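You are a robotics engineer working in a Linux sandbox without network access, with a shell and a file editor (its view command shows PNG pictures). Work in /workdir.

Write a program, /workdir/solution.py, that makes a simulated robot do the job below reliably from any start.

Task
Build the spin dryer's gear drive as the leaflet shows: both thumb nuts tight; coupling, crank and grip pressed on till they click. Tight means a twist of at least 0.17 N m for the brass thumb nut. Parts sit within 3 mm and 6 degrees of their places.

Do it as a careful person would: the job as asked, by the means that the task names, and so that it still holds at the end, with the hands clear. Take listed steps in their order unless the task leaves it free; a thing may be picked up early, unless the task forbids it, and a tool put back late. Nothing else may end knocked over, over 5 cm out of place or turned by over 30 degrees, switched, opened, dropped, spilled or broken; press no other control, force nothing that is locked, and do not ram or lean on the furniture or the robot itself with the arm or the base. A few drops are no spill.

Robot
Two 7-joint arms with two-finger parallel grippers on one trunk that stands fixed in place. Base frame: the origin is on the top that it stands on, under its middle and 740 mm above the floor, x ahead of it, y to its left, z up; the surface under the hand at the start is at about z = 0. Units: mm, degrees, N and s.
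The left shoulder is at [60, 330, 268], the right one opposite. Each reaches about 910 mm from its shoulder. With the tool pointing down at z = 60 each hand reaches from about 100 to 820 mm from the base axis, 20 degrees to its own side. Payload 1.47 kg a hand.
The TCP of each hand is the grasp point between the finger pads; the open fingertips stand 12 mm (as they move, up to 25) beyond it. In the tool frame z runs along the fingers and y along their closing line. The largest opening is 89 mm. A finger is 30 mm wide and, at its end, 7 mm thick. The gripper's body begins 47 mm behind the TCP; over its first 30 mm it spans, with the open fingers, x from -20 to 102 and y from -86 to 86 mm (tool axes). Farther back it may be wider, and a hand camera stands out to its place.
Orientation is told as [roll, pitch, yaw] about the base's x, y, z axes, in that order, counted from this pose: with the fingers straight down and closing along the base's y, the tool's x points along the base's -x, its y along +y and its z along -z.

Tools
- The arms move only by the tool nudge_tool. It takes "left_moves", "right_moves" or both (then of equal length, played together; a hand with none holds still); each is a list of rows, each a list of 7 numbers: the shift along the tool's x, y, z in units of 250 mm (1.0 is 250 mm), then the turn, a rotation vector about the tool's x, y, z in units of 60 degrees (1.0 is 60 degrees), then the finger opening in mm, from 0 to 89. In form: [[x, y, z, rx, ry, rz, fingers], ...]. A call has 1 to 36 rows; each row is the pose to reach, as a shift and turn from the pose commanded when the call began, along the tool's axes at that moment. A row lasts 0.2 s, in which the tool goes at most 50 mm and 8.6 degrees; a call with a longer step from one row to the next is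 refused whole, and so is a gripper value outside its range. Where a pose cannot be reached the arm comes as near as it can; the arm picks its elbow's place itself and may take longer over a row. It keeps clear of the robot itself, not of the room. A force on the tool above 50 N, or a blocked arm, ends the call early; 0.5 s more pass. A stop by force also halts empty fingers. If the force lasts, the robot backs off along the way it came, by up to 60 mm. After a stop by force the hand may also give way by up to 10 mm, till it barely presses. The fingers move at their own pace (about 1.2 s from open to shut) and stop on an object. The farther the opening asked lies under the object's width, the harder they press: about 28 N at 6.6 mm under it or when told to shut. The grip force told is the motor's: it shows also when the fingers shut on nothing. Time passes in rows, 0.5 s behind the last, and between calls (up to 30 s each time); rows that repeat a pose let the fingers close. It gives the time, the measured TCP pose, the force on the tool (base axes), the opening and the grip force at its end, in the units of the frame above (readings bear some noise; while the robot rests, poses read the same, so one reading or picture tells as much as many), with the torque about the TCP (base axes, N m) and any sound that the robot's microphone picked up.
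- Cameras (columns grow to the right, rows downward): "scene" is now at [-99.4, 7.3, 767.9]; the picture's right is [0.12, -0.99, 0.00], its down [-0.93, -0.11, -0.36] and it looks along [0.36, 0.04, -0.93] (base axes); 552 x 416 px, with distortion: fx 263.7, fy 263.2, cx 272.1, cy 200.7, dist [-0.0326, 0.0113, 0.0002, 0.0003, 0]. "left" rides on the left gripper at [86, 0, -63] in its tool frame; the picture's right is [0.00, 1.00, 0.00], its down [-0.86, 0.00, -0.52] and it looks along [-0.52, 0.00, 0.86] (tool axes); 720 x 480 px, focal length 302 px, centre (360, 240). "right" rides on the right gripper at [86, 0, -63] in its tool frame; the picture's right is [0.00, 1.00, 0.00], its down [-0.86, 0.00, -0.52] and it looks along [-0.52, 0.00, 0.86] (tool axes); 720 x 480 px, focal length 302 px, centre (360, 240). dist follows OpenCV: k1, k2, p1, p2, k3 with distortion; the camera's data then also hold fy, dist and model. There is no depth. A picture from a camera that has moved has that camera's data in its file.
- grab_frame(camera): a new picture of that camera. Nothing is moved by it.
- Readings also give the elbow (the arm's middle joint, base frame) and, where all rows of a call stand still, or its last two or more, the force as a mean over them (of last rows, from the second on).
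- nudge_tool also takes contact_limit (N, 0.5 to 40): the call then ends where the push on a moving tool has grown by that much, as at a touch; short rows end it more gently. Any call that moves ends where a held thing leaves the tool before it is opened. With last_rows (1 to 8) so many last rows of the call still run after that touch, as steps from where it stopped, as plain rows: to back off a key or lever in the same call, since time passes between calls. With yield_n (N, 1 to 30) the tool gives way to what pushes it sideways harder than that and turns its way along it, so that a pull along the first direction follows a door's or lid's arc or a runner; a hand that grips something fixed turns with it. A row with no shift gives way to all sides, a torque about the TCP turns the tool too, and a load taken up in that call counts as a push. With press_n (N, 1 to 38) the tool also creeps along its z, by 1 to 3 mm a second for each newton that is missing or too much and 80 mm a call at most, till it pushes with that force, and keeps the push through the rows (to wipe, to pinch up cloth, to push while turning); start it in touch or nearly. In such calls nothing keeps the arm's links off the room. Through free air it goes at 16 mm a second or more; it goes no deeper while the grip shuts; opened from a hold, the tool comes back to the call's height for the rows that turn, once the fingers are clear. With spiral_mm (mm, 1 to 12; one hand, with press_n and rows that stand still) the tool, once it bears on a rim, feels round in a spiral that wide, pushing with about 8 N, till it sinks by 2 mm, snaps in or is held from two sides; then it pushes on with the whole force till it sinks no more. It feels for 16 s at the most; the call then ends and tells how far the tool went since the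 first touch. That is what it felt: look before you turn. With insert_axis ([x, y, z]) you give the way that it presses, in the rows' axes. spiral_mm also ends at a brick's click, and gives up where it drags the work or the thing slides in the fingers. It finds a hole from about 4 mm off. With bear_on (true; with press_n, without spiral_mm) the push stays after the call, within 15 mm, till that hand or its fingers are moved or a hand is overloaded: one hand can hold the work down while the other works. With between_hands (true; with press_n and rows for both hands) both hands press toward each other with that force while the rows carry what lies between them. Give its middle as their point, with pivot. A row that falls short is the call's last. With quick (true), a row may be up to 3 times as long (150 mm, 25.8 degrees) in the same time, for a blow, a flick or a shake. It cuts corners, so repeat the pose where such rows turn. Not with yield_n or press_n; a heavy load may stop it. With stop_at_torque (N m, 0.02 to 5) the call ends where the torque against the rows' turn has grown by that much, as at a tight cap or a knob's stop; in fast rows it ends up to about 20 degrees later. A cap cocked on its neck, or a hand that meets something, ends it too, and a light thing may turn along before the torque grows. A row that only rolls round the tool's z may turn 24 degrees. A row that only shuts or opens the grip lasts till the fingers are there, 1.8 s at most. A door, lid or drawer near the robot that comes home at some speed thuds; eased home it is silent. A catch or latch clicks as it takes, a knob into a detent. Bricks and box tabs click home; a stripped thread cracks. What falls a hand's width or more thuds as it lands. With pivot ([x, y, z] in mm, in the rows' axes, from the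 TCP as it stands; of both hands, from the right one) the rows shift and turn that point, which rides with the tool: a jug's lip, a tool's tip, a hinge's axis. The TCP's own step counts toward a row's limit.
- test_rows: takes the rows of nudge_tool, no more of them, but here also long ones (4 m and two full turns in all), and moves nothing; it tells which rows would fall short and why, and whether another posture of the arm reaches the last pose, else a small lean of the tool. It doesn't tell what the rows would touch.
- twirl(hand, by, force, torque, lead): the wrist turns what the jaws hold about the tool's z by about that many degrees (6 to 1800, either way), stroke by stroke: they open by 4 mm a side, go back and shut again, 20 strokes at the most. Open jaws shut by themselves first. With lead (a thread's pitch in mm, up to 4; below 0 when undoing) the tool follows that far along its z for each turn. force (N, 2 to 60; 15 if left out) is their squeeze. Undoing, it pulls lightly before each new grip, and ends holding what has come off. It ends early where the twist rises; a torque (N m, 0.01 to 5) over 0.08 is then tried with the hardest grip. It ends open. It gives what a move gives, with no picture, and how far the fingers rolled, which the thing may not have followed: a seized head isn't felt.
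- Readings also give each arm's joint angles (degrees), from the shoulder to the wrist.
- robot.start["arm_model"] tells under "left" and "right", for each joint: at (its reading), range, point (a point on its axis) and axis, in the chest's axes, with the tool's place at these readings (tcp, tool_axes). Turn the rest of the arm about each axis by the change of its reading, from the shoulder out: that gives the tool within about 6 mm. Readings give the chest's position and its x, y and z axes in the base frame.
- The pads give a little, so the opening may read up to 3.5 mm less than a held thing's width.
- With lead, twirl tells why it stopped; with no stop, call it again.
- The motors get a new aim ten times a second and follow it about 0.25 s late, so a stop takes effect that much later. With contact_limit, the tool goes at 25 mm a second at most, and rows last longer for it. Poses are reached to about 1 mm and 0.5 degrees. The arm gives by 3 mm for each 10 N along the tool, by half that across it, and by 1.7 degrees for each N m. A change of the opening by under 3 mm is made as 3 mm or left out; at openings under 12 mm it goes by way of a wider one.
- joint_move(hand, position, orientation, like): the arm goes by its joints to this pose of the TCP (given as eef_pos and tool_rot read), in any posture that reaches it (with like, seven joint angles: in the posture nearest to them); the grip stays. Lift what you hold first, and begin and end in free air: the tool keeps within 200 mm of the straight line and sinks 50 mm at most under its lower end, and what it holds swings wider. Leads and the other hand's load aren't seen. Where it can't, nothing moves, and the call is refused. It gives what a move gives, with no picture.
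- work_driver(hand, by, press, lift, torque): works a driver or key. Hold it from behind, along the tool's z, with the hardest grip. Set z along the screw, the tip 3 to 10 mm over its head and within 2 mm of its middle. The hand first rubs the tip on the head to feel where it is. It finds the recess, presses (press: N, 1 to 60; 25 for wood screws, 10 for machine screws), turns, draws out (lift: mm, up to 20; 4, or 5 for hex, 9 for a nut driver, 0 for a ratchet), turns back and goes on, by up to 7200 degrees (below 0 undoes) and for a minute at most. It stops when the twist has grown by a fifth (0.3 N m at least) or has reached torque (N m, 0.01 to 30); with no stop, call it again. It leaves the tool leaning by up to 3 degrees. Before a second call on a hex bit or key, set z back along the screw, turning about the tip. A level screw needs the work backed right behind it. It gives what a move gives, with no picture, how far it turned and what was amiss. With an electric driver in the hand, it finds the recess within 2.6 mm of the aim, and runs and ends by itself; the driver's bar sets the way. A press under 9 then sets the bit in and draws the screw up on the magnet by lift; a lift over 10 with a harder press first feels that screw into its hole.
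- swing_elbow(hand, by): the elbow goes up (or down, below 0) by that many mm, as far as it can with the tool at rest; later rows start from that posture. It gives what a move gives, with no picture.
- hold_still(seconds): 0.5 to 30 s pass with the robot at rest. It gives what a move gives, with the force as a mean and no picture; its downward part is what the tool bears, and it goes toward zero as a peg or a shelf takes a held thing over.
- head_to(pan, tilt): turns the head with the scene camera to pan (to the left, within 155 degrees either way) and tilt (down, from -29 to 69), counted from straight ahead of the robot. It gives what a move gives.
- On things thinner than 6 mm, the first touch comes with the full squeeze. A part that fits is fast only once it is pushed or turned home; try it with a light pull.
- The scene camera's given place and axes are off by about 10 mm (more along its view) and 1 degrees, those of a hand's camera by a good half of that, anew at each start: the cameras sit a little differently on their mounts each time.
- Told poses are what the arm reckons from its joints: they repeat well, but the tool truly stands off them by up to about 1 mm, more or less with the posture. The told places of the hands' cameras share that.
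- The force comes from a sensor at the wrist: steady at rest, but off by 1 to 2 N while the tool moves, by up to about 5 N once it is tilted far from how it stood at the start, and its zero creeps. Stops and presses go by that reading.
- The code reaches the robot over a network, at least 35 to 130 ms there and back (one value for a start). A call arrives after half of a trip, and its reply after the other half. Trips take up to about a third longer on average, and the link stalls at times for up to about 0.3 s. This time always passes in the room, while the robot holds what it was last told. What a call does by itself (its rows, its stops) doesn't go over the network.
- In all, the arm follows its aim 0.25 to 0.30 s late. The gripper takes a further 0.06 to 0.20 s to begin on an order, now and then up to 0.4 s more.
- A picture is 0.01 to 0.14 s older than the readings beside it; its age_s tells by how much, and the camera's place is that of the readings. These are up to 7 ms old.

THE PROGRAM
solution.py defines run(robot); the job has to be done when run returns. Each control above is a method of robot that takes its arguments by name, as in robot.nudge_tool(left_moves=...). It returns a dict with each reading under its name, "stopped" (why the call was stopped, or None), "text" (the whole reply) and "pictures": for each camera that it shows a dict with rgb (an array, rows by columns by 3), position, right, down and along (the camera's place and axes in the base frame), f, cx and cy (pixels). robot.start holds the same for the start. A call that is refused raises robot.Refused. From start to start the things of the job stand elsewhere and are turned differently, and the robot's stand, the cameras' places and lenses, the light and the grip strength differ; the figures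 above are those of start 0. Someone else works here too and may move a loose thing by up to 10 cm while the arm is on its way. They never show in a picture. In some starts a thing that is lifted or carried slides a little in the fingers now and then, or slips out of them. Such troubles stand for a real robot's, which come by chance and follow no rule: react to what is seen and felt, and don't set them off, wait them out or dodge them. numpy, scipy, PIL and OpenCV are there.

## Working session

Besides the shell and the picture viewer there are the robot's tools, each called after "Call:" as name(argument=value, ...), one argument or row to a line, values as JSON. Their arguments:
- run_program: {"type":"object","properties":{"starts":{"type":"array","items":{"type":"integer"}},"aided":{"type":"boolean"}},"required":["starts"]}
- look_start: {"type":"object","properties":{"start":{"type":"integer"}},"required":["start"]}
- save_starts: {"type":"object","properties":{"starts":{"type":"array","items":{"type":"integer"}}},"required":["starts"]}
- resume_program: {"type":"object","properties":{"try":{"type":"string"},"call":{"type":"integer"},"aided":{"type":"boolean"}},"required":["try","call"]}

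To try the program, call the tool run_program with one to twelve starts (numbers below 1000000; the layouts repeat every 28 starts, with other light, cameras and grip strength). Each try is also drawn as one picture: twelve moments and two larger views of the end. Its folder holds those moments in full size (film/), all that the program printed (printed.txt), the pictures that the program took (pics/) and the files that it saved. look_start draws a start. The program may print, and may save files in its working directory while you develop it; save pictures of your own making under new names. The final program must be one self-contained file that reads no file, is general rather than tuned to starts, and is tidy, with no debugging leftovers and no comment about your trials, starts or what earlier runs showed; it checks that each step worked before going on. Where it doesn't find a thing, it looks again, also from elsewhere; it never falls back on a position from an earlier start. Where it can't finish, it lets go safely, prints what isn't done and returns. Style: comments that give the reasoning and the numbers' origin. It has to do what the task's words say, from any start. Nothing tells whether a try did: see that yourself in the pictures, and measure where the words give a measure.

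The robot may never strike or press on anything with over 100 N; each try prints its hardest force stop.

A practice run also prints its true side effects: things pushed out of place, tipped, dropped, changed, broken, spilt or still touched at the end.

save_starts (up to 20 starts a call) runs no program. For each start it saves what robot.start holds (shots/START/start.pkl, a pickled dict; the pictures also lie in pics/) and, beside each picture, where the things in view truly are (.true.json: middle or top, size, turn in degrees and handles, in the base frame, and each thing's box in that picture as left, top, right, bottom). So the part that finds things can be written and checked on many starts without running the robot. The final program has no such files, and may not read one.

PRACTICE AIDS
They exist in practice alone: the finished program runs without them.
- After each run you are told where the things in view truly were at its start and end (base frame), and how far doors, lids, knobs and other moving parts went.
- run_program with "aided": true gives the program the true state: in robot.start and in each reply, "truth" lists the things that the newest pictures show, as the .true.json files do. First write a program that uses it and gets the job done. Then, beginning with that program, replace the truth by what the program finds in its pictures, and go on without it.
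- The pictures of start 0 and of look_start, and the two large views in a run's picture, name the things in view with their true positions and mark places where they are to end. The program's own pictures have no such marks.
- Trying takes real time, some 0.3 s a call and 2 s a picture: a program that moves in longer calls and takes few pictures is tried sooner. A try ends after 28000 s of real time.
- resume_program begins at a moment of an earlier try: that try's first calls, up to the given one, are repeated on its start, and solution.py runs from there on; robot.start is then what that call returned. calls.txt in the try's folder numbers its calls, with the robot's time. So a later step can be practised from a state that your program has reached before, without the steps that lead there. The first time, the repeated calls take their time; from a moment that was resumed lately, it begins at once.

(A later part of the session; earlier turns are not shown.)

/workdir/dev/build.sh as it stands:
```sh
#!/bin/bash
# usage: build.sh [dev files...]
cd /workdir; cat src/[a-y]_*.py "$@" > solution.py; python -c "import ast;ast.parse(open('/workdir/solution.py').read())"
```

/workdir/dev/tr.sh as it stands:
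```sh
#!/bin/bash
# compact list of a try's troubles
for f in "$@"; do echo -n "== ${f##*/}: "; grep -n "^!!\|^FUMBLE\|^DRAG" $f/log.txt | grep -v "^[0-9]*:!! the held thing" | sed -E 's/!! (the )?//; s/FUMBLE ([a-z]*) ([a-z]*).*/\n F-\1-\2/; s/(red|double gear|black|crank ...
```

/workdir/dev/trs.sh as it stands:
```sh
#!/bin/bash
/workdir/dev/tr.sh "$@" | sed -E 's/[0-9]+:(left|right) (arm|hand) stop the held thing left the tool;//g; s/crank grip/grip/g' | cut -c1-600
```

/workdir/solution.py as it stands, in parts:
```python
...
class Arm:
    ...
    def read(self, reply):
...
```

Call:
run_program(
  starts=[215,221,28,29,30,31,32,33,34,35,36,37],
  aided=true,
)

```text
start 215: the program ran to its end; ended at 1143 s after 562 calls; force stops 0; side effects: none; picture: runs/053_start215/film.png
truly, at the start (base frame, mm): red pinion middle [236.0, -111.0, 28.0], turned 142.0 degrees; white double gear middle [40.0, 128.0, 16.0], turned -156.0 degrees; black spacer middle [108.0, -135.0, 7.0], turned 125.0 degrees; yellow crank gear middle [89.0, 36.0, 31.0], turned 30.0 degrees; silver bridge plate middle [355.0, -153.0, 18.0], turned -40.0 degrees; brass thumb nut middle [497.0, -208.0, 7.0], turned -45.0 degrees; brass thumb nut middle [345.0, 98.0, 7.0], turned 78.0 degrees; green coupling middle [270.0, -216.0, 8.0], turned 53.0 degrees; grey crank middle [74.0, -215.0, 11.0], turned 114.0 degrees; black crank grip middle [439.0, -73.0, 11.0], turned 122.0 degrees; gear drive leaflet middle [483.0, 182.0, 133.0], turned -65.0 degrees; yellow spares bin middle [563.0, -429.0, 35.0], turned -63.0 degrees; bridge rest middle [357.0, -155.0, 7.0], turned -40.0 degrees
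truly, at the end (base frame, mm): white double gear middle [216.0, 19.0, 28.0], turned 178.0 degrees; yellow crank gear middle [197.0, 50.0, 54.0], turned -178.0 degrees; silver bridge plate middle [213.0, 24.0, 48.0], turned -58.0 degrees; brass thumb nut middle [167.0, 99.0, 58.0], turned 132.0 degrees; brass thumb nut middle [259.0, -51.0, 58.0], turned 172.0 degrees; green coupling middle [234.0, -10.0, 68.0], turned -24.0 degrees; grey crank middle [181.0, 77.0, 93.0], turned -59.0 degrees; black crank grip middle [164.0, 104.0, 104.0], turned 122.0 degrees; gear drive leaflet middle [483.0, 182.0, 133.0], turned -65.0 degrees; bridge rest middle [358.0, -154.0, 7.0], turned -40.0 degrees
done: 10 troubles 5 cpu 155

start 221: the program ran to its end; ended at 974 s after 504 calls; force stops 0; side effects: none; picture: runs/053_start221/film.png
truly, at the start (base frame, mm): red pinion middle [136.0, 165.0, 28.0], turned 12.0 degrees; white double gear middle [221.0, 316.0, 16.0], turned -175.0 degrees; black spacer middle [147.0, 17.0, 7.0], turned 30.0 degrees; yellow crank gear middle [394.0, 305.0, 31.0], turned -154.0 degrees; silver bridge plate middle [290.0, -165.0, 18.0], turned -94.0 degrees; brass thumb nut middle [324.0, 57.0, 7.0], turned -170.0 degrees; brass thumb nut middle [211.0, 233.0, 7.0], turned 39.0 degrees; green coupling middle [381.0, -236.0, 8.0], turned 57.0 degrees; grey crank middle [195.0, -318.0, 11.0], turned 98.0 degrees; black crank grip middle [207.0, -103.0, 11.0], turned 116.0 degrees; gear drive leaflet middle [547.0, 146.0, 133.0], turned -93.0 degrees; bridge rest middle [290.0, -168.0, 7.0], turned -94.0 degrees; yellow spares bin middle [473.0, -492.0, 35.0], turned -93.0 degrees
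truly, at the end (base frame, mm): red pinion middle [227.0, 35.0, 40.0], turned -157.0 degrees; white double gear middle [228.0, 68.0, 28.0], turned 23.0 degrees; yellow crank gear middle [231.0, 105.0, 54.0], turned -155.0 degrees; silver bridge plate middle [229.0, 74.0, 48.0], turned -93.0 degrees; brass thumb nut middle [235.0, 162.0, 58.0], turned 37.0 degrees; brass thumb nut middle [224.0, -13.0, 58.0], turned 95.0 degrees; green coupling middle [227.0, 35.0, 67.0], turned -78.0 degrees; grey crank middle [234.0, 135.0, 93.0], turned -95.0 degrees; black crank grip middle [237.0, 167.0, 105.0], turned -93.0 degrees; gear drive leaflet middle [547.0, 146.0, 133.0], turned -93.0 degrees; bridge rest middle [290.0, -168.0, 7.0], turned -94.0 degrees
done: 10 troubles 0 cpu 102

start 28: the program ran to its end; ended at 1382 s after 708 calls; force stops 0; side effects: none; picture: runs/053_start28/film.png
truly, at the start (base frame, mm): red pinion middle [354.0, 391.0, 28.0], turned 146.0 degrees; white double gear middle [301.0, 190.0, 16.0], turned 124.0 degrees; black spacer middle [138.0, 193.0, 7.0], turned 121.0 degrees; yellow crank gear middle [236.0, 384.0, 31.0], turned 52.0 degrees; silver bridge plate middle [215.0, -46.0, 18.0], turned -96.0 degrees; brass thumb nut middle [139.0, 134.0, 7.0], turned -155.0 degrees; brass thumb nut middle [102.0, 18.0, 7.0], turned 108.0 degrees; green coupling middle [327.0, 48.0, 8.0], turned -68.0 degrees; grey crank middle [37.0, 119.0, 11.0], turned 80.0 degrees; black crank grip middle [281.0, -231.0, 11.0], turned -77.0 degrees; gear drive leaflet middle [499.0, 139.0, 133.0], turned -85.0 degrees; bridge rest middle [214.0, -48.0, 7.0], turned -96.0 degrees; yellow spares bin middle [489.0, 737.0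, 35.0], turned -93.0 degrees; yellow spares bin middle [269.0, 751.0, 35.0], turned -88.0 degrees
truly, at the end (base frame, mm): red pinion middle [209.0, 152.0, 40.0], turned 93.0 degrees; white double gear middle [209.0, 185.0, 28.0], turned -12.0 degrees; yellow crank gear middle [210.0, 222.0, 54.0], turned -157.0 degrees; silver bridge plate middle [209.0, 192.0, 48.0], turned -91.0 degrees; brass thumb nut middle [208.0, 104.0, 58.0], turned 78.0 degrees; brass thumb nut middle [211.0, 280.0, 59.0], turned 37.0 degrees; green coupling middle [209.0, 152.0, 67.0], turned -54.0 degrees; grey crank middle [211.0, 253.0, 93.0], turned -92.0 degrees; black crank grip middle [212.0, 285.0, 104.0], turned -165.0 degrees; gear drive leaflet middle [499.0, 139.0, 133.0], turned -85.0 degrees; bridge rest middle [214.0, -49.0, 7.0], turned -96.0 degrees
done: 10 troubles 4 cpu 174

start 29: the program ran to its end; ended at 1040 s after 530 calls; force stops 0; side effects: none; picture: runs/053_start29/film.png
truly, at the start (base frame, mm): red pinion middle [210.0, 21.0, 28.0], turned 56.0 degrees; white double gear middle [392.0, -36.0, 16.0], turned -170.0 degrees; black spacer middle [493.0, -64.0, 7.0], turned -14.0 degrees; yellow crank gear middle [209.0, -224.0, 31.0], turned -54.0 degrees; silver bridge plate middle [458.0, -390.0, 18.0], turned -115.0 degrees; brass thumb nut middle [223.0, -70.0, 7.0], turned -159.0 degrees; brass thumb nut middle [402.0, -582.0, 7.0], turned -51.0 degrees; green coupling middle [308.0, -539.0, 8.0], turned 175.0 degrees; grey crank middle [223.0, -392.0, 11.0], turned 142.0 degrees; black crank grip middle [245.0, -672.0, 11.0], turned -25.0 degrees
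truly, at the end (base frame, mm): red pinion middle [349.0, -308.0, 40.0], turned -174.0 degrees; white double gear middle [347.0, -274.0, 28.0], turned 33.0 degrees; yellow crank gear middle [345.0, -237.0, 54.0], turned -145.0 degrees; silver bridge plate middle [347.0, -268.0, 48.0], turned -87.0 degrees; brass thumb nut middle [342.0, -180.0, 58.0], turned -23.0 degrees; brass thumb nut middle [351.0, -356.0, 58.0], turned -3.0 degrees; green coupling middle [349.0, -308.0, 68.0], turned -76.0 degrees; grey crank middle [342.0, -206.0, 93.0], turned -85.0 degrees; black crank grip middle [340.0, -174.0, 104.0], turned 72.0 degrees; yellow spares bin middle [586.0, 296.0, 35.0], turned -89.0 degrees; bridge rest middle [458.0, -393.0, 7.0], turned -115.0 degrees; gear drive leaflet middle [646.0, -358.0, 133.0], turned -86.0 degrees; yellow spares bin middle [366.0, 294.0, 35.0], turned -84.0 degrees
done: 10 troubles 1 cpu 105

start 30: the program ran to its end; ended at 1084 s after 546 calls; force stops 0; side effects: none; picture: runs/053_start30/film.png
truly, at the start (base frame, mm): white double gear middle [398.0, -92.0, 16.0], turned 24.0 degrees; black spacer middle [399.0, -8.0, 7.0], turned -98.0 degrees; yellow crank gear middle [235.0, 43.0, 31.0], turned 91.0 degrees; silver bridge plate middle [289.0, -434.0, 18.0], turned -93.0 degrees; brass thumb nut middle [360.0, -279.0, 7.0], turned 177.0 degrees; brass thumb nut middle [332.0, -189.0, 7.0], turned 67.0 degrees; green coupling middle [211.0, -325.0, 8.0], turned -1.0 degrees; grey crank middle [96.0, -83.0, 11.0], turned -78.0 degrees; black crank grip middle [170.0, -147.0, 11.0], turned 3.0 degrees; gear drive leaflet middle [576.0, -123.0, 133.0], turned -96.0 degrees; bridge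 rest middle [289.0, -436.0, 7.0], turned -93.0 degrees; yellow spares bin middle [241.0, -744.0, 35.0], turned -102.0 degrees; yellow spares bin middle [461.0, -752.0, 35.0], turned -96.0 degrees
truly, at the end (base frame, mm): red pinion middle [250.0, -210.0, 40.0], turned 111.0 degrees; white double gear middle [254.0, -177.0, 28.0], turned 19.0 degrees; black spacer middle [259.0, -141.0, 17.0], turned -23.0 degrees; yellow crank gear middle [259.0, -140.0, 54.0], turned -38.0 degrees; silver bridge plate middle [256.0, -170.0, 48.0], turned -97.0 degrees; brass thumb nut middle [266.0, -83.0, 58.0], turned 53.0 degrees; brass thumb nut middle [244.0, -258.0, 58.0], turned 64.0 degrees; green coupling middle [250.0, -210.0, 68.0], turned 95.0 degrees; grey crank middle [264.0, -109.0, 92.0], turned -98.0 degrees; black crank grip middle [268.0, -77.0, 103.0], turned 45.0 degrees; gear drive leaflet middle [576.0, -123.0, 133.0], turned -96.0 degrees; bridge rest middle [289.0, -436.0, 7.0], turned -93.0 degrees
done: 10 troubles 0 cpu 119

start 31: the program ran to its end; ended at 1189 s after 624 calls; force stops 0; side effects: none; picture: runs/053_start31/film.png
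truly, at the start (base frame, mm): red pinion middle [104.0, -87.0, 28.0], turned -59.0 degrees; white double gear middle [179.0, 375.0, 16.0], turned -85.0 degrees; black spacer middle [170.0, 32.0, 7.0], turned 162.0 degrees; yellow crank gear middle [173.0, 263.0, 31.0], turned 106.0 degrees; silver bridge plate middle [310.0, -170.0, 18.0], turned -73.0 degrees; brass thumb nut middle [347.0, 98.0, 7.0], turned 168.0 degrees; brass thumb nut middle [245.0, -263.0, 7.0], turned 166.0 degrees; green coupling middle [116.0, 6.0, 8.0], turned 25.0 degrees; grey crank middle [187.0, -111.0, 11.0], turned -50.0 degrees; black crank grip middle [314.0, -323.0, 11.0], turned -93.0 degrees; gear drive leaflet middle [550.0, 77.0, 133.0], turned -76.0 degrees; yellow spares bin middle [377.0, -507.0, 35.0], turned -87.0 degrees; yellow spares bin middle [592.0, -455.0, 35.0], turned -81.0 degrees; bridge rest middle [311.0, -173.0, 7.0], turned -73.0 degrees
truly, at the end (base frame, mm): red pinion middle [241.0, 9.0, 40.0], turned 25.0 degrees; white double gear middle [236.0, 42.0, 28.0], turned 117.0 degrees; yellow crank gear middle [231.0, 78.0, 54.0], turned -138.0 degrees; silver bridge plate middle [236.0, 48.0, 48.0], turned -82.0 degrees; brass thumb nut middle [222.0, 135.0, 58.0], turned -140.0 degrees; brass thumb nut middle [248.0, -39.0, 58.0], turned 134.0 degrees; green coupling middle [241.0, 9.0, 67.0], turned 139.0 degrees; grey crank middle [226.0, 109.0, 93.0], turned -81.0 degrees; black crank grip middle [221.0, 140.0, 104.0], turned 10.0 degrees; gear drive leaflet middle [550.0, 77.0, 133.0], turned -76.0 degrees; bridge rest middle [311.0, -173.0, 7.0], turned -73.0 degrees
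done: 10 troubles 1 cpu 146

start 32: the program ran to its end; ended at 1448 s after 770 calls; force stops 0; side effects: none; picture: runs/053_start32/film.png
truly, at the start (base frame, mm): red pinion middle [446.0, 369.0, 28.0], turned 42.0 degrees; white double gear middle [231.0, 366.0, 16.0], turned 25.0 degrees; black spacer middle [290.0, 500.0, 7.0], turned 34.0 degrees; yellow crank gear middle [400.0, 487.0, 31.0], turned -23.0 degrees; silver bridge plate middle [463.0, -4.0, 18.0], turned -60.0 degrees; brass thumb nut middle [238.0, 120.0, 7.0], turned 34.0 degrees; brass thumb nut middle [214.0, -64.0, 7.0], turned 106.0 degrees; green coupling middle [389.0, 166.0, 8.0], turned 68.0 degrees; grey crank middle [206.0, 218.0, 11.0], turned 7.0 degrees; black crank grip middle [87.0, -112.0, 11.0], turned -95.0 degrees; gear drive leaflet middle [640.0, 313.0, 133.0], turned -87.0 degrees; bridge rest middle [464.0, -6.0, 7.0], turned -60.0 degrees; yellow spares bin middle [425.0, 812.0, 35.0], turned -93.0 degrees; yellow spares bin middle [643.0, 781.0, 35.0], turned -98.0 degrees
truly, at the end (base frame, mm): red pinion middle [317.0, 220.0, 40.0], turned 56.0 degrees; white double gear middle [321.0, 253.0, 28.0], turned 2.0 degrees; yellow crank gear middle [324.0, 290.0, 54.0], turned -36.0 degrees; silver bridge plate middle [321.0, 259.0, 48.0], turned -95.0 degrees; brass thumb nut middle [330.0, 347.0, 59.0], turned 82.0 degrees; brass thumb nut middle [313.0, 172.0, 58.0], turned 143.0 degrees; green coupling middle [317.0, 220.0, 67.0], turned 148.0 degrees; grey crank middle [327.0, 320.0, 93.0], turned -96.0 degrees; black crank grip middle [330.0, 352.0, 104.0], turned 137.0 degrees; gear drive leaflet middle [640.0, 313.0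, 133.0], turned -87.0 degrees; bridge rest middle [464.0, -6.0, 7.0], turned -60.0 degrees
done: 10 troubles 16 cpu 230

start 33: the program ran to its end; ended at 1031 s after 543 calls; force stops 0; side effects: none; picture: runs/053_start33/film.png
truly, at the start (base frame, mm): red pinion middle [438.0, -415.0, 28.0], turned -49.0 degrees; white double gear middle [300.0, -89.0, 16.0], turned -114.0 degrees; black spacer middle [146.0, -248.0, 7.0], turned 68.0 degrees; yellow crank gear middle [150.0, -18.0, 31.0], turned 109.0 degrees; silver bridge plate middle [354.0, -552.0, 18.0], turned -95.0 degrees; brass thumb nut middle [440.0, -124.0, 7.0], turned -138.0 degrees; brass thumb nut middle [259.0, -549.0, 7.0], turned 97.0 degrees; green coupling middle [257.0, -440.0, 8.0], turned 117.0 degrees; grey crank middle [277.0, -191.0, 11.0], turned 1.0 degrees; black crank grip middle [389.0, -366.0, 11.0], turned 173.0 degrees; yellow spares bin middle [368.0, 259.0, 35.0], turned -87.0 degrees
truly, at the end (base frame, mm): white double gear middle [321.0, -307.0, 28.0], turned 161.0 degrees; yellow crank gear middle [321.0, -270.0, 54.0], turned 26.0 degrees; silver bridge plate middle [321.0, -300.0, 48.0], turned -90.0 degrees; brass thumb nut middle [321.0, -213.0, 58.0], turned -58.0 degrees; brass thumb nut middle [321.0, -389.0, 58.0], turned 38.0 degrees; green coupling middle [321.0, -341.0, 68.0], turned -14.0 degrees; grey crank middle [321.0, -238.0, 92.0], turned -91.0 degrees; black crank grip middle [321.0, -206.0, 103.0], turned -93.0 degrees; yellow spares bin middle [588.0, 251.0, 35.0], turned -92.0 degrees; gear drive leaflet middle [617.0, -417.0, 133.0], turned -96.0 degrees; yellow spares bin middle [368.0, 259.0, 35.0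], turned -87.0 degrees; bridge rest middle [354.0, -554.0, 7.0], turned -95.0 degrees
done: 10 troubles 3 cpu 117

start 34: the program ran to its end; ended at 1003 s after 535 calls; force stops 0; side effects: none; picture: runs/053_start34/film.png
truly, at the start (base frame, mm): red pinion middle [395.0, -112.0, 28.0], turned 104.0 degrees; white double gear middle [28.0, -88.0, 16.0], turned 80.0 degrees; black spacer middle [77.0, 112.0, 7.0], turned 45.0 degrees; yellow crank gear middle [274.0, 232.0, 31.0], turned 157.0 degrees; silver bridge plate middle [352.0, -272.0, 18.0], turned -98.0 degrees; brass thumb nut middle [236.0, -315.0, 7.0], turned 0.0 degrees; brass thumb nut middle [489.0, -273.0, 7.0], turned 137.0 degrees; green coupling middle [206.0, -76.0, 8.0], turned -167.0 degrees; grey crank middle [386.0, -3.0, 11.0], turned -166.0 degrees; black crank grip middle [142.0, -230.0, 11.0], turned -10.0 degrees; bridge rest middle [352.0, -274.0, 7.0], turned -98.0 degrees; gear drive leaflet middle [561.0, 28.0, 133.0], turned -71.0 degrees; yellow spares bin middle [483.0, -601.0, 35.0], turned -82.0 degrees
truly, at the end (base frame, mm): white double gear middle [293.0, -67.0, 28.0], turned -147.0 degrees; yellow crank gear middle [285.0, -30.0, 54.0], turned -75.0 degrees; silver bridge plate middle [292.0, -60.0, 48.0], turned -76.0 degrees; brass thumb nut middle [312.0, -146.0, 58.0], turned -178.0 degrees; brass thumb nut middle [271.0, 25.0, 58.0], turned -133.0 degrees; green coupling middle [301.0, -99.0, 67.0], turned -74.0 degrees; grey crank middle [277.0, 1.0, 92.0], turned -77.0 degrees; black crank grip middle [270.0, 32.0, 103.0], turned 19.0 degrees; gear drive leaflet middle [561.0, 28.0, 133.0], turned -71.0 degrees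; bridge rest middle [352.0, -274.0, 7.0], turned -97.0 degrees; yellow spares bin middle [426.0, 537.0, 35.0], turned -79.0 degrees; yellow spares bin middle [210.0, 496.0, 35.0], turned -74.0 degrees
done: 10 troubles 0 cpu 104

start 35: the program ran to its end; ended at 1081 s after 551 calls; force stops 0; side effects: none; picture: runs/053_start35/film.png
truly, at the start (base frame, mm): red pinion middle [453.0, -376.0, 28.0], turned 99.0 degrees; white double gear middle [187.0, -297.0, 16.0], turned 117.0 degrees; black spacer middle [256.0, -160.0, 7.0], turned 86.0 degrees; yellow crank gear middle [332.0, -124.0, 31.0], turned 112.0 degrees; silver bridge plate middle [352.0, -523.0, 18.0], turned -81.0 degrees; brass thumb nut middle [440.0, -297.0, 7.0], turned 103.0 degrees; brass thumb nut middle [227.0, -487.0, 7.0], turned -173.0 degrees; green coupling middle [387.0, -653.0, 8.0], turned -91.0 degrees; grey crank middle [217.0, -414.0, 11.0], turned 173.0 degrees; black crank grip middle [128.0, -476.0, 11.0], turned 50.0 degrees; gear drive leaflet middle [605.0, -403.0, 133.0], turned -90.0 degrees; yellow spares bin middle [543.0, 266.0, 35.0], turned -88.0 degrees
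truly, at the end (base frame, mm): red pinion middle [316.0, -342.0, 40.0], turned 153.0 degrees; white double gear middle [314.0, -309.0, 28.0], turned 171.0 degrees; yellow crank gear middle [311.0, -272.0, 54.0], turned 30.0 degrees; silver bridge plate middle [313.0, -303.0, 48.0], turned -85.0 degrees; brass thumb nut middle [307.0, -214.0, 58.0], turned 23.0 degrees; brass thumb nut middle [320.0, -390.0, 58.0], turned -16.0 degrees; green coupling middle [316.0, -342.0, 68.0], turned 59.0 degrees; grey crank middle [309.0, -242.0, 93.0], turned -86.0 degrees; black crank grip middle [307.0, -210.0, 105.0], turned 143.0 degrees; gear drive leaflet middle [605.0, -403.0, 133.0], turned -90.0 degrees; bridge rest middle [353.0, -525.0, 7.0], turned -81.0 degrees; yellow spares bin middle [543.0, 266.0, 35.0], turned -88.0 degrees
done: 10 troubles 3 cpu 139

start 36: the program ran to its end; ended at 1012 s after 531 calls; force stops 0; side effects: none; picture: runs/053_start36/film.png
truly, at the start (base frame, mm): red pinion middle [315.0, -53.0, 28.0], turned 169.0 degrees; white double gear middle [163.0, -172.0, 16.0], turned -6.0 degrees; black spacer middle [259.0, -133.0, 7.0], turned -90.0 degrees; yellow crank gear middle [209.0, -9.0, 31.0], turned 87.0 degrees; silver bridge plate middle [425.0, -512.0, 18.0], turned -79.0 degrees; brass thumb nut middle [438.0, -217.0, 7.0], turned 67.0 degrees; brass thumb nut middle [220.0, -275.0, 7.0], turned -42.0 degrees; green coupling middle [504.0, -490.0, 8.0], turned -13.0 degrees; black crank grip middle [259.0, -337.0, 11.0], turned 123.0 degrees; bridge rest middle [426.0, -514.0, 7.0], turned -79.0 degrees; gear drive leaflet middle [645.0, -299.0, 133.0], turned -84.0 degrees
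truly, at the end (base frame, mm): white double gear middle [333.0, -278.0, 28.0], turned -100.0 degrees; yellow crank gear middle [326.0, -241.0, 54.0], turned -141.0 degrees; silver bridge plate middle [332.0, -271.0, 48.0], turned -79.0 degrees; brass thumb nut middle [349.0, -358.0, 58.0], turned 139.0 degrees; brass thumb nut middle [315.0, -185.0, 58.0], turned -115.0 degrees; green coupling middle [340.0, -310.0, 68.0], turned -48.0 degrees; grey crank middle [319.0, -210.0, 92.0], turned -78.0 degrees; black crank grip middle [312.0, -178.0, 103.0], turned -172.0 degrees; gear drive leaflet middle [645.0, -299.0, 133.0], turned -84.0 degrees; yellow spares bin middle [490.0, 321.0, 35.0], turned -81.0 degrees; bridge rest middle [426.0, -514.0, 7.0], turned -79.0 degrees; yellow spares bin middle [273.0, 288.0, 35.0], turned -76.0 degrees
done: 10 troubles 0 cpu 112

start 37: the program ran to its end; ended at 1084 s after 592 calls; force stops 0; side effects: none; picture: runs/053_start37/film.png
truly, at the start (base frame, mm): red pinion middle [262.0, -372.0, 28.0], turned -16.0 degrees; white double gear middle [154.0, -92.0, 16.0], turned -147.0 degrees; black spacer middle [399.0, -270.0, 7.0], turned 6.0 degrees; yellow crank gear middle [321.0, -51.0, 31.0], turned -40.0 degrees; silver bridge plate middle [345.0, -508.0, 18.0], turned -83.0 degrees; brass thumb nut middle [218.0, -322.0, 7.0], turned 52.0 degrees; brass thumb nut middle [251.0, -552.0, 7.0], turned 134.0 degrees; green coupling middle [370.0, -656.0, 8.0], turned 66.0 degrees; grey crank middle [188.0, -406.0, 11.0], turned -138.0 degrees; black crank grip middle [398.0, -346.0, 11.0], turned 108.0 degrees; gear drive leaflet middle [599.0, -296.0, 133.0], turned -74.0 degrees
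truly, at the end (base frame, mm): red pinion middle [307.0, -311.0, 40.0], turned 48.0 degrees; white double gear middle [304.0, -278.0, 28.0], turned 146.0 degrees; yellow crank gear middle [300.0, -240.0, 54.0], turned 28.0 degrees; silver bridge plate middle [303.0, -271.0, 48.0], turned -84.0 degrees; brass thumb nut middle [312.0, -359.0, 58.0], turned 45.0 degrees; brass thumb nut middle [294.0, -184.0, 58.0], turned 108.0 degrees; green coupling middle [307.0, -311.0, 67.0], turned -76.0 degrees; grey crank middle [298.0, -209.0, 92.0], turned -86.0 degrees; black crank grip middle [296.0, -176.0, 103.0], turned -180.0 degrees; gear drive leaflet middle [599.0, -296.0, 133.0], turned -74.0 degrees; bridge rest middle [346.0, -511.0, 7.0], turned -83.0 degrees
done: 10 troubles 2 cpu 147
```

```bash
cd /workdir; dev/trs.sh runs/053_* | cut -c1-700
```

```text
== 053_start215: 132:spacer slipped;144:DRAG spacer;440:nut slipped;656:grip otherwise;
== 053_start221: 
== 053_start28: 307:right arm did not get there: out of reach;508:crank gone;640:crank slipped;
== 053_start29: 571:grip otherwise;
== 053_start30: 
== 053_start31: 648:grip otherwise;
== 053_start32: 263:nut slipped;315:nut gone;367:nut otherwise;375:nut gone;405:nut slipped;433:nut slipped;457:nut slipped;567:nut slipped;595:nut slipped;815:grip otherwise;838:grip slipped;899:grip slipped;
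== 053_start33: 511:left arm finds no free way;591:grip gone;605:grip otherwise;
== 053_start34: 
== 053_start35: 450:left hand stop the force on the tool changed by as much as was ask;461:left hand stop the force on the tool changed by as much as was ask;589:grip otherwise;
== 053_start36: 
== 053_start37: 509:crank gone;638:grip otherwise;
```

```bash
cd /workdir && grep -v "^#" runs/053_start32/log.txt | awk '$1+0>=0' | sed -n '/TAKE nut/,/TAKE coupling/p' | cut -c1-210 | head -90
```

```text
TAKE nut left [ 0.   0.  28.4] lean 0 rate 11.4 cpu 59
  seen nut [237.5 119.9   0. ] y-0.5 t0.0 d [-0.3  0.5] m0.86 TRUTH d[-0.5 -0.1 -0.5] y34.0 t0 z[0.0, 13.0]
  seen nut [236.8 120.3   0. ] y-1.5 t0.0 d [-0.7  0.4] m0.67 TRUTH d[-1.2  0.3 -0.5] y34.0 t0 z[0.0, 13.0]
!! the brass thumb nut slipped out of the fingers
CIRCLE [236. 120. 109.]
  FREE nut 0.75 [233.  123.7  13. ] y0.9 t180.0 on base [143.8 -73.8  13.1] y96.5 t180.0 TRUTH d[-1.  -0.3 -0.5] y-71.0 t180 z[0.0, 13.0] 4s
TAKE nut left [-10.5   0.  -15.7] lean 131 rate 9.4 cpu 69
  seen nut [233.8 123.5  13. ] y1.0 t180.0 d [ 0.7 -0.2] m0.65 TRUTH d[-0.2 -0.5 -0.5] y-71.0 t180 z[0.0, 13.0]
  seen nut [234.1 124.   13. ] y-0.2 t180.0 d [0.4 0.5] m0.49 TRUTH d[ 0.1 -0.  -0.5] y-71.0 t180 z[0.0, 13.0]
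  held [-4.1  0.5 18.1] m0.49 TRUTH d[ 31.    0.1 -67.5] y-71.0 t180 z[67.0, 81.0]
SETDOWN nut left
  load [-4.1  0.2 18. ] [ 0. -0.  0.] m0.49 TRUTH d[-0.1 -0.  -0.8] y144.0 t90 z[25.0, 55.0]
TAKE nut left [-17.8   0.5  21.7] lean 55 rate 17.2 cpu 75
  seen nut None d [0. 0.] m0.08 TRUTH d[-0.2  0.3 -5.6] y144.0 t90 z[3.0, 33.0]
!! the brass thumb nut is not where it was
CIRCLE [360.  90.  12.]
  FREE nut 0.67 [375.6 110.8  13.5] y-44.6 t177.5 on base [142.7  69.4  13.6] y51.0 t177.5 TRUTH d[ 11.8  16.  -11. ] y144.0 t90 z[3.0, 33.0] 6s
TAKE nut left [ -3.  -11.  -15.2] lean 129 rate 15.5 cpu 89
  seen nut [375.5 110.9  13.5] y-44.4 t177.5 d [-0.1  0.1] m0.66 TRUTH d[ 11.7  16.1 -11. ] y144.0 t90 z[3.0, 33.0]
  seen nut [375.5 111.1  13.5] y-47.0 t177.5 d [-0.1  0.2] m0.48 TRUTH d[ 11.7  16.3 -11. ] y144.0 t90 z[3.0, 33.0]
  held [-5.1 -0.1 17.8] m0.56 TRUTH d[-15.2 -26.6 -67. ] y152.0 t180 z[67.0, 80.0]
SETDOWN nut left
  load [-4.9 -0.  18. ] [-0.  0. -0.] m0.60 TRUTH d[-0.3 -0.3 -1.1] y145.0 t92 z[27.0, 52.0]
TAKE nut left [ -5.2 -17.   21.7] lean 55 rate 17.2 cpu 94
  seen nut [369.2  96.4  12.4] y143.3 t90.0 d [9.2 6.4] m0.33 TRUTH d[ 9.3 13.2  5.4] y158.0 t0 z[0.0, 13.0]
!! the brass thumb nut lies otherwise than it seemed
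TAKE nut left [  5.2 -17.   21.7] lean 55 rate 25.6 cpu 98
  seen nut None d [0. 0.] m0.05 TRUTH d[ 9.3 13.2  5.4] y158.0 t0 z[0.0, 13.0]
!! the brass thumb nut is not where it was
CIRCLE [369.  96.  12.]
  FREE nut 0.84 [355.1  77.8   0. ] y-1.1 t0.0 on base [177.5  52.2   0.1] y94.5 t0.0 TRUTH d[-0.9 -0.2 -0.5] y158.0 t0 z[0.0, 13.0] 6s
TAKE nut left [ 0.   0.  28.4] lean 0 rate 14.6 cpu 110
  seen nut [354.6  78.3   0. ] y-0.7 t0.0 d [-0.5  0.4] m0.90 TRUTH d[-1.4  0.3 -0.5] y158.0 t0 z[0.0, 13.0]
  seen nut [354.2  77.9   0. ] y-0.2 t0.0 d [-0.5 -0.3] m0.70 TRUTH d[-1.8 -0.1 -0.5] y158.0 t0 z[0.0, 13.0]
  held [ 0.7 -0.2 27.9] m0.61 TRUTH d[ -1.9  -0.9 -79.5] y158.0 t1 z[80.0, 93.0]
MOUNT nut spin 330 rate 9.3
!! the left arm did not get there: stopped (left hand): the held thing left the tool; the commanded pose is now the measured one
!! the brass thumb nut slipped out of the fingers
CIRCLE [370. 138. 125.]
  FREE nut 0.79 [370.4 136.6   0. ] y1.9 t0.0 on base [117.4  61.6   0.1] y97.5 t0.0 TRUTH d[-0.6 -0.4 -0.5] y170.0 t0 z[0.0, 13.0] 4s
TAKE nut left [-2.3 -8.5 30.9] lean 45 rate 7.9 cpu 120
  seen nut [371.  136.9   0. ] y1.7 t0.0 d [0.6 0.2] m0.84 TRUTH d[ 0.  -0.1 -0.5] y170.0 t0 z[0.0, 13.0]
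  seen nut [371.2 136.9   0. ] y2.3 t0.0 d [0.2 0. ] m0.64 TRUTH d[ 0.2 -0.1 -0.5] y170.0 t0 z[0.0, 13.0]
  held [-15.5  -0.   27.8] m0.64 TRUTH d[  6.5  27.8 -69.5] y170.0 t0 z[69.0, 82.0]
SETDOWN nut left
!! the left arm did not get there: stopped (left hand): the held thing left the tool; the commanded pose is now the measured one
!! the brass thumb nut slipped out of the fingers
CIRCLE [360.  51. 101.]
  FREE nut 0.78 [363.7  56.2   0. ] y0.3 t0.0 on base [198.1  62.9   0.1] y95.9 t0.0 TRUTH d[-1.3  0.2 -0.5] y-174.0 t0 z[0.0, 13.0] 6s
TAKE nut left [ 0.   0.  28.4] lean 0 rate 15.6 cpu 133
  seen nut [363.4  56.8   0. ] y-0.2 t0.0 d [-0.3  0.5] m0.87 TRUTH d[-1.6  0.8 -0.5] y-174.0 t0 z[0.0, 13.0]
  seen nut [363.1  56.5   0. ] y0.3 t0.0 d [-0.4 -0.3] m0.71 TRUTH d[-1.9  0.5 -0.5] y-174.0 t0 z[0.0, 13.0]
!! the brass thumb nut slipped out of the fingers
CIRCLE [363.  56.  40.]
  FREE nut 0.73 [357.5  55.8   0. ] y-0.6 t0.0 on base [199.1  56.7   0.1] y95.0 t0.0 TRUTH d[-0.5 -0.2 -0.5] y-157.0 t0 z[0.0, 13.0] 6s
TAKE nut left [ 0.   0.  28.4] lean 0 rate 15.4 cpu 145
  seen nut [357.1  56.7   0. ] y-0.9 t0.0 d [-0.4  0.8] m0.88 TRUTH d[-0.9  0.7 -0.5] y-157.0 t0 z[0.0, 13.0]
  seen nut [356.9  56.3   0. ] y-2.0 t0.0 d [-0.2 -0.4] m0.71 TRUTH d[-1.1  0.3 -0.5] y-157.0 t0 z[0.0, 13.0]
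  held [ 0.4 -0.1 27.7] m0.61 TRUTH d[ -1.5   0.2 -79.5] y-157.0 t0 z[80.0, 93.0]
MOUNT nut spin 330 rate 8.6
  load [ 0.4 -0.2 27.6] [0. 0. 0.] m0.64 TRUTH d[0.7 1.3 0.9] y80.0 t0 z[75.0, 88.0]
  base [320.9 259.5   0. ] y-95.6 t0.0 m0.64 pinion:11(0.33) white:14(0.29) yellow:-18(0.17)
  insert to z 79.6
  gap 6.2 side [0.6 1.1]
  base [321.3 259.    0. ] y-95.7 t0.0 m0.63 pinion:11(0.23) white:14(0.20) yellow:-18(0.12)
  INSPECT nut [-0.5 -0.3  6.1] y-31.1 t0.0 m0.82 TRUTH d[-0.3  0.1  0.6] y85.0 t0 z[58.0, 71.0]
SCREW
  base [321.1 259.    0. ] y-95.5 t0.0 m0.63 pinion:11(0.16) white:14(0.14) yellow:-18(0.08)
  INSPECT nut [-0.3  0.1  6.2] y-30.9 t0.0 m0.81 TRUTH d[-0.3 -0.1  0.7] y85.0 t0 z[58.0, 71.0]
  base [320.6 259.3   0. ] y-95.6 t0.0 m0.61 pinion:11(0.11) white:14(0.10) yellow:-18(0.06)
  INSPECT nut [-0.2  0.3  5.7] y-30.9 t0.0 m0.70 TRUTH d[-0.5  0.1  0.2] y85.0 t0 z[58.0, 71.0]
  base [320.8 259.6  -0. ] y-95.6 t0.0 m0.52 pinion:11(0.08) white:14(0.07) yellow:-14(0.07)
  INSPECT nut [-0.3 -0.2  0.2] y-31.0 t0.0 m0.67 TRUTH d[-0.7  0.6 -0.4] y82.0 t0 z[52.0, 65.0]
TAKE nut left [ 0.   0.  28.4] lean 0 rate 16.4 cpu 150
  seen nut [212.5 -63.8   0. ] y-0.5 t0.0 d [-0.9  1.4] m0.87 TRUTH d[-1.5  0.2 -0.5] y106.0 t0 z[0.0, 13.0]
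  seen nut [211.8 -64.1   0. ] y-1.2 t0.0 d [-0.7 -0.2] m0.71 TRUTH d[-2.2 -0.1 -0.5] y106.0 t0 z[0.0, 13.0]
!! the brass thumb nut slipped out of the fingers
CIRCLE [212. -64. 109.]
  FREE nut 0.66 [190.    2.2   0. ] y2.1 t0.0 on base [ 269.1 -105.     0. ] y97.8 t0.0 TRUTH d[-1.  -0.8 -0.5] y127.0 t0 z[0.0, 13.0] 4s
TAKE nut left [ 0.   0.  28.4] lean 0 rate 13.1 cpu 158
  seen nut [189.6   2.1   0. ] y1.6 t0.0 d [-0.4 -0. ] m0.83 TRUTH d[-1.4 -0.9 -0.5] y127.0 t0 z[0.0, 13.0]
  seen nut [190.    1.5   0. ] y1.6 t0.0 d [ 0.4 -0.6] m0.76 TRUTH d[-1.  -1.5 -0.5] y127.0 t0 z[0.0, 13.0]
  held [ 0.6  0.  28.4] m0.76 TRUTH d[ -0.6  -1.3 -80.5] y128.0 t1 z[80.0, 93.0]
MOUNT nut spin 45 rate 12.6
!! the left arm did not get there: stopped (left hand): the held thing left the tool; the commanded pose is now the measured one
!! the brass thumb nut slipped out of the fingers
CIRCLE [248.  51. 128.]
  FREE nut 0.76 [247.4  54.    0. ] y1.9 t0.0 on base [211.9 -52.9   0. ] y97.5 t0.0 TRUTH d[-0.6 -0.  -0.5] y110.0 t0 z[0.0, 13.0] 7s
TAKE nut left [ 0.   0.  28.4] lean 0 rate 12.4 cpu 172
  seen nut [246.8  53.7   0. ] y1.1 t0.0 d [-0.6 -0.2] m0.81 TRUTH d[-1.2 -0.3 -0.5] y110.0 t0 z[0.0, 13.0]
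```

```bash
cd /workdir && grep -v "^#" runs/053_start35/log.txt | grep -B8 -A6 "left hand stop" | cut -c1-210 | head -50
```

```text
(no output)
```

```bash
cd /workdir && grep -v "^#" runs/053_start35/log.txt | grep -B8 -A6 "force on the tool" | cut -c1-210 | head -50
```

```text
  held [-0.2 -0.1 28.3] m0.55 TRUTH d[ -0.3   0.4 -80. ] y-91.0 t0 z[80.0, 96.0]
MOUNT coupling spin 150 rate 16.0
  load [-0.2 -0.  28.2] [ 0. -0.  0.] m0.59 TRUTH d[ 0.2 -0.2 -0.2] y-56.0 t0 z[80.0, 96.0]
  base [ 312.8 -302.3   -0.2] y-86.1 t0.0 m0.44 pinion:3(0.31) white:3(0.01) yellow:-16(0.35)
  insert to z 87.0
  gap 7.7 side [ 0.3 -0.1]
TAKE crank left [ 59.9 -21.2  37.4] lean 69 rate 5.6 cpu 103
  seen crank [ 185.5 -430.    12. ] y-7.5 t90.0 d [0.1 0.9] m0.59 TRUTH d[-0.5 -1.2 -0.5] y173.0 t90 z[-4.0, 26.0]
!! the left hand did not get there: stopped in row 18 (left hand): the force on the tool changed by as much as was asked; the commanded pose now lies on the row's line, as far along as the tool got
TAKE crank left [ 59.9 -21.2  37.4] lean 69 rate 0.1 cpu 105
  seen crank [ 185.9 -430.2   12. ] y-7.4 t90.0 d [ 0.4 -0.1] m0.61 TRUTH d[-0.1 -1.3 -0.5] y173.0 t90 z[-4.0, 26.0]
  seen crank [ 185.6 -430.1   12. ] y-9.2 t90.0 d [-0.3  0. ] m0.45 TRUTH d[ 0.1 -2.3 -0.5] y173.0 t90 z[-4.0, 26.0]
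!! the left hand did not get there: stopped in row 2 (left hand): the force on the tool changed by as much as was asked; the commanded pose now lies on the row's line, as far along as the tool got
TAKE crank right [ 35.  -19.5   5.4] lean 90 rate 16.0 cpu 107
  seen crank [ 185.7 -430.7   12. ] y-6.9 t90.0 d [ 0.1 -0.5] m0.67 TRUTH d[-0.4 -1.5 -0.5] y173.0 t90 z[-4.0, 26.0]
  seen crank [ 186.  -430.5   12. ] y-6.9 t90.0 d [0.3 0.2] m0.64 TRUTH d[-0.1 -1.3 -0.5] y173.0 t90 z[-4.0, 26.0]
  held [-28.8   4.7  28.1] m0.59 TRUTH d[-13.5   0.6 -78.5] y173.0 t90 z[74.0, 104.0]
SETDOWN crank right
  load [-28.8   4.7  28.2] [-0.  0. -0.] m0.71 TRUTH d[0.  0.1 0.1] y-108.0 t90 z[17.0, 46.0]
```

```bash
cd /workdir && dev/build.sh && wc -l solution.py && python -m pyflakes solution.py 2>&1 | head; python -c "import ast;ast.parse(open('solution.py').read())"; grep -n -i "open(\|pickle\|truth\|log(\|imwrite\|\.save\|start [0-9]\|trial\|debug\|TODO\|earlier run" solution.py | grep -v "np.log(" ; awk 'length>130{print FILENAME": "FNR": "length}' solution.py; cp solution.py /tmp/solution_054.py; sed -n 1,60p solution.py
```

```text
2310 solution.py
python3.13: No module named pyflakes
solution.py: 180: 132
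solution.py: 1344: 132
"""Build the spin dryer's gear drive.

The hand cameras find the base and the ten parts by matching measured models to edges and colours.
In the leaflet's order each part is then taken, stood up if it lies, and lowered onto its pin by
feel. The nuts are screwed down to a measured twist; coupling, crank and grip are pressed till
their click is heard. A part that has been moved or has fallen is looked for and taken anew.
"""

import itertools
import re

import cv2
import numpy as np
from scipy.ndimage import map_coordinates, uniform_filter
from scipy.sparse import csr_matrix
from scipy.sparse.csgraph import dijkstra
from scipy.spatial import ConvexHull, KDTree
from scipy.spatial.transform import Rotation

# ---------------------------------------------------------------------------------------------
# Poses: 4 x 4 matrices, in mm and degrees
# ---------------------------------------------------------------------------------------------

inv = np.linalg.inv
norm = np.linalg.norm
RANDOM = np.random.default_rng(0)
TOOL_DOWN = np.diag([-1.0, 1, -1, 1])  # the tool's axes at roll = pitch = yaw = 0


def shift(x=0.0, y=0.0, z=0.0):
    T = np.eye(4)
    T[:3, 3] = x, y, z
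    return T


def turn(x=0.0, y=0.0, z=0.0):
    """The turn about a rotation vector."""
    T = np.eye(4)
    T[:3, :3] = cv2.Rodrigues(np.radians(np.array([x, y, z], float)))[0]
    return T


def turn_of(T):
    return Rotation.from_matrix(T[:3, :3]).as_rotvec(degrees=True)


def carry(T, points):
    return np.asarray(points, float) @ T[:3, :3].T + T[:3, 3]


def heading(v):
    return np.degrees(np.arctan2(v[1], v[0]))


def tilt(T):
    return np.degrees(np.arccos(np.clip(T[2, 2], -1, 1)))


def wrap(angle, period=360.0):
    return (angle + period / 2) % period - period / 2
```

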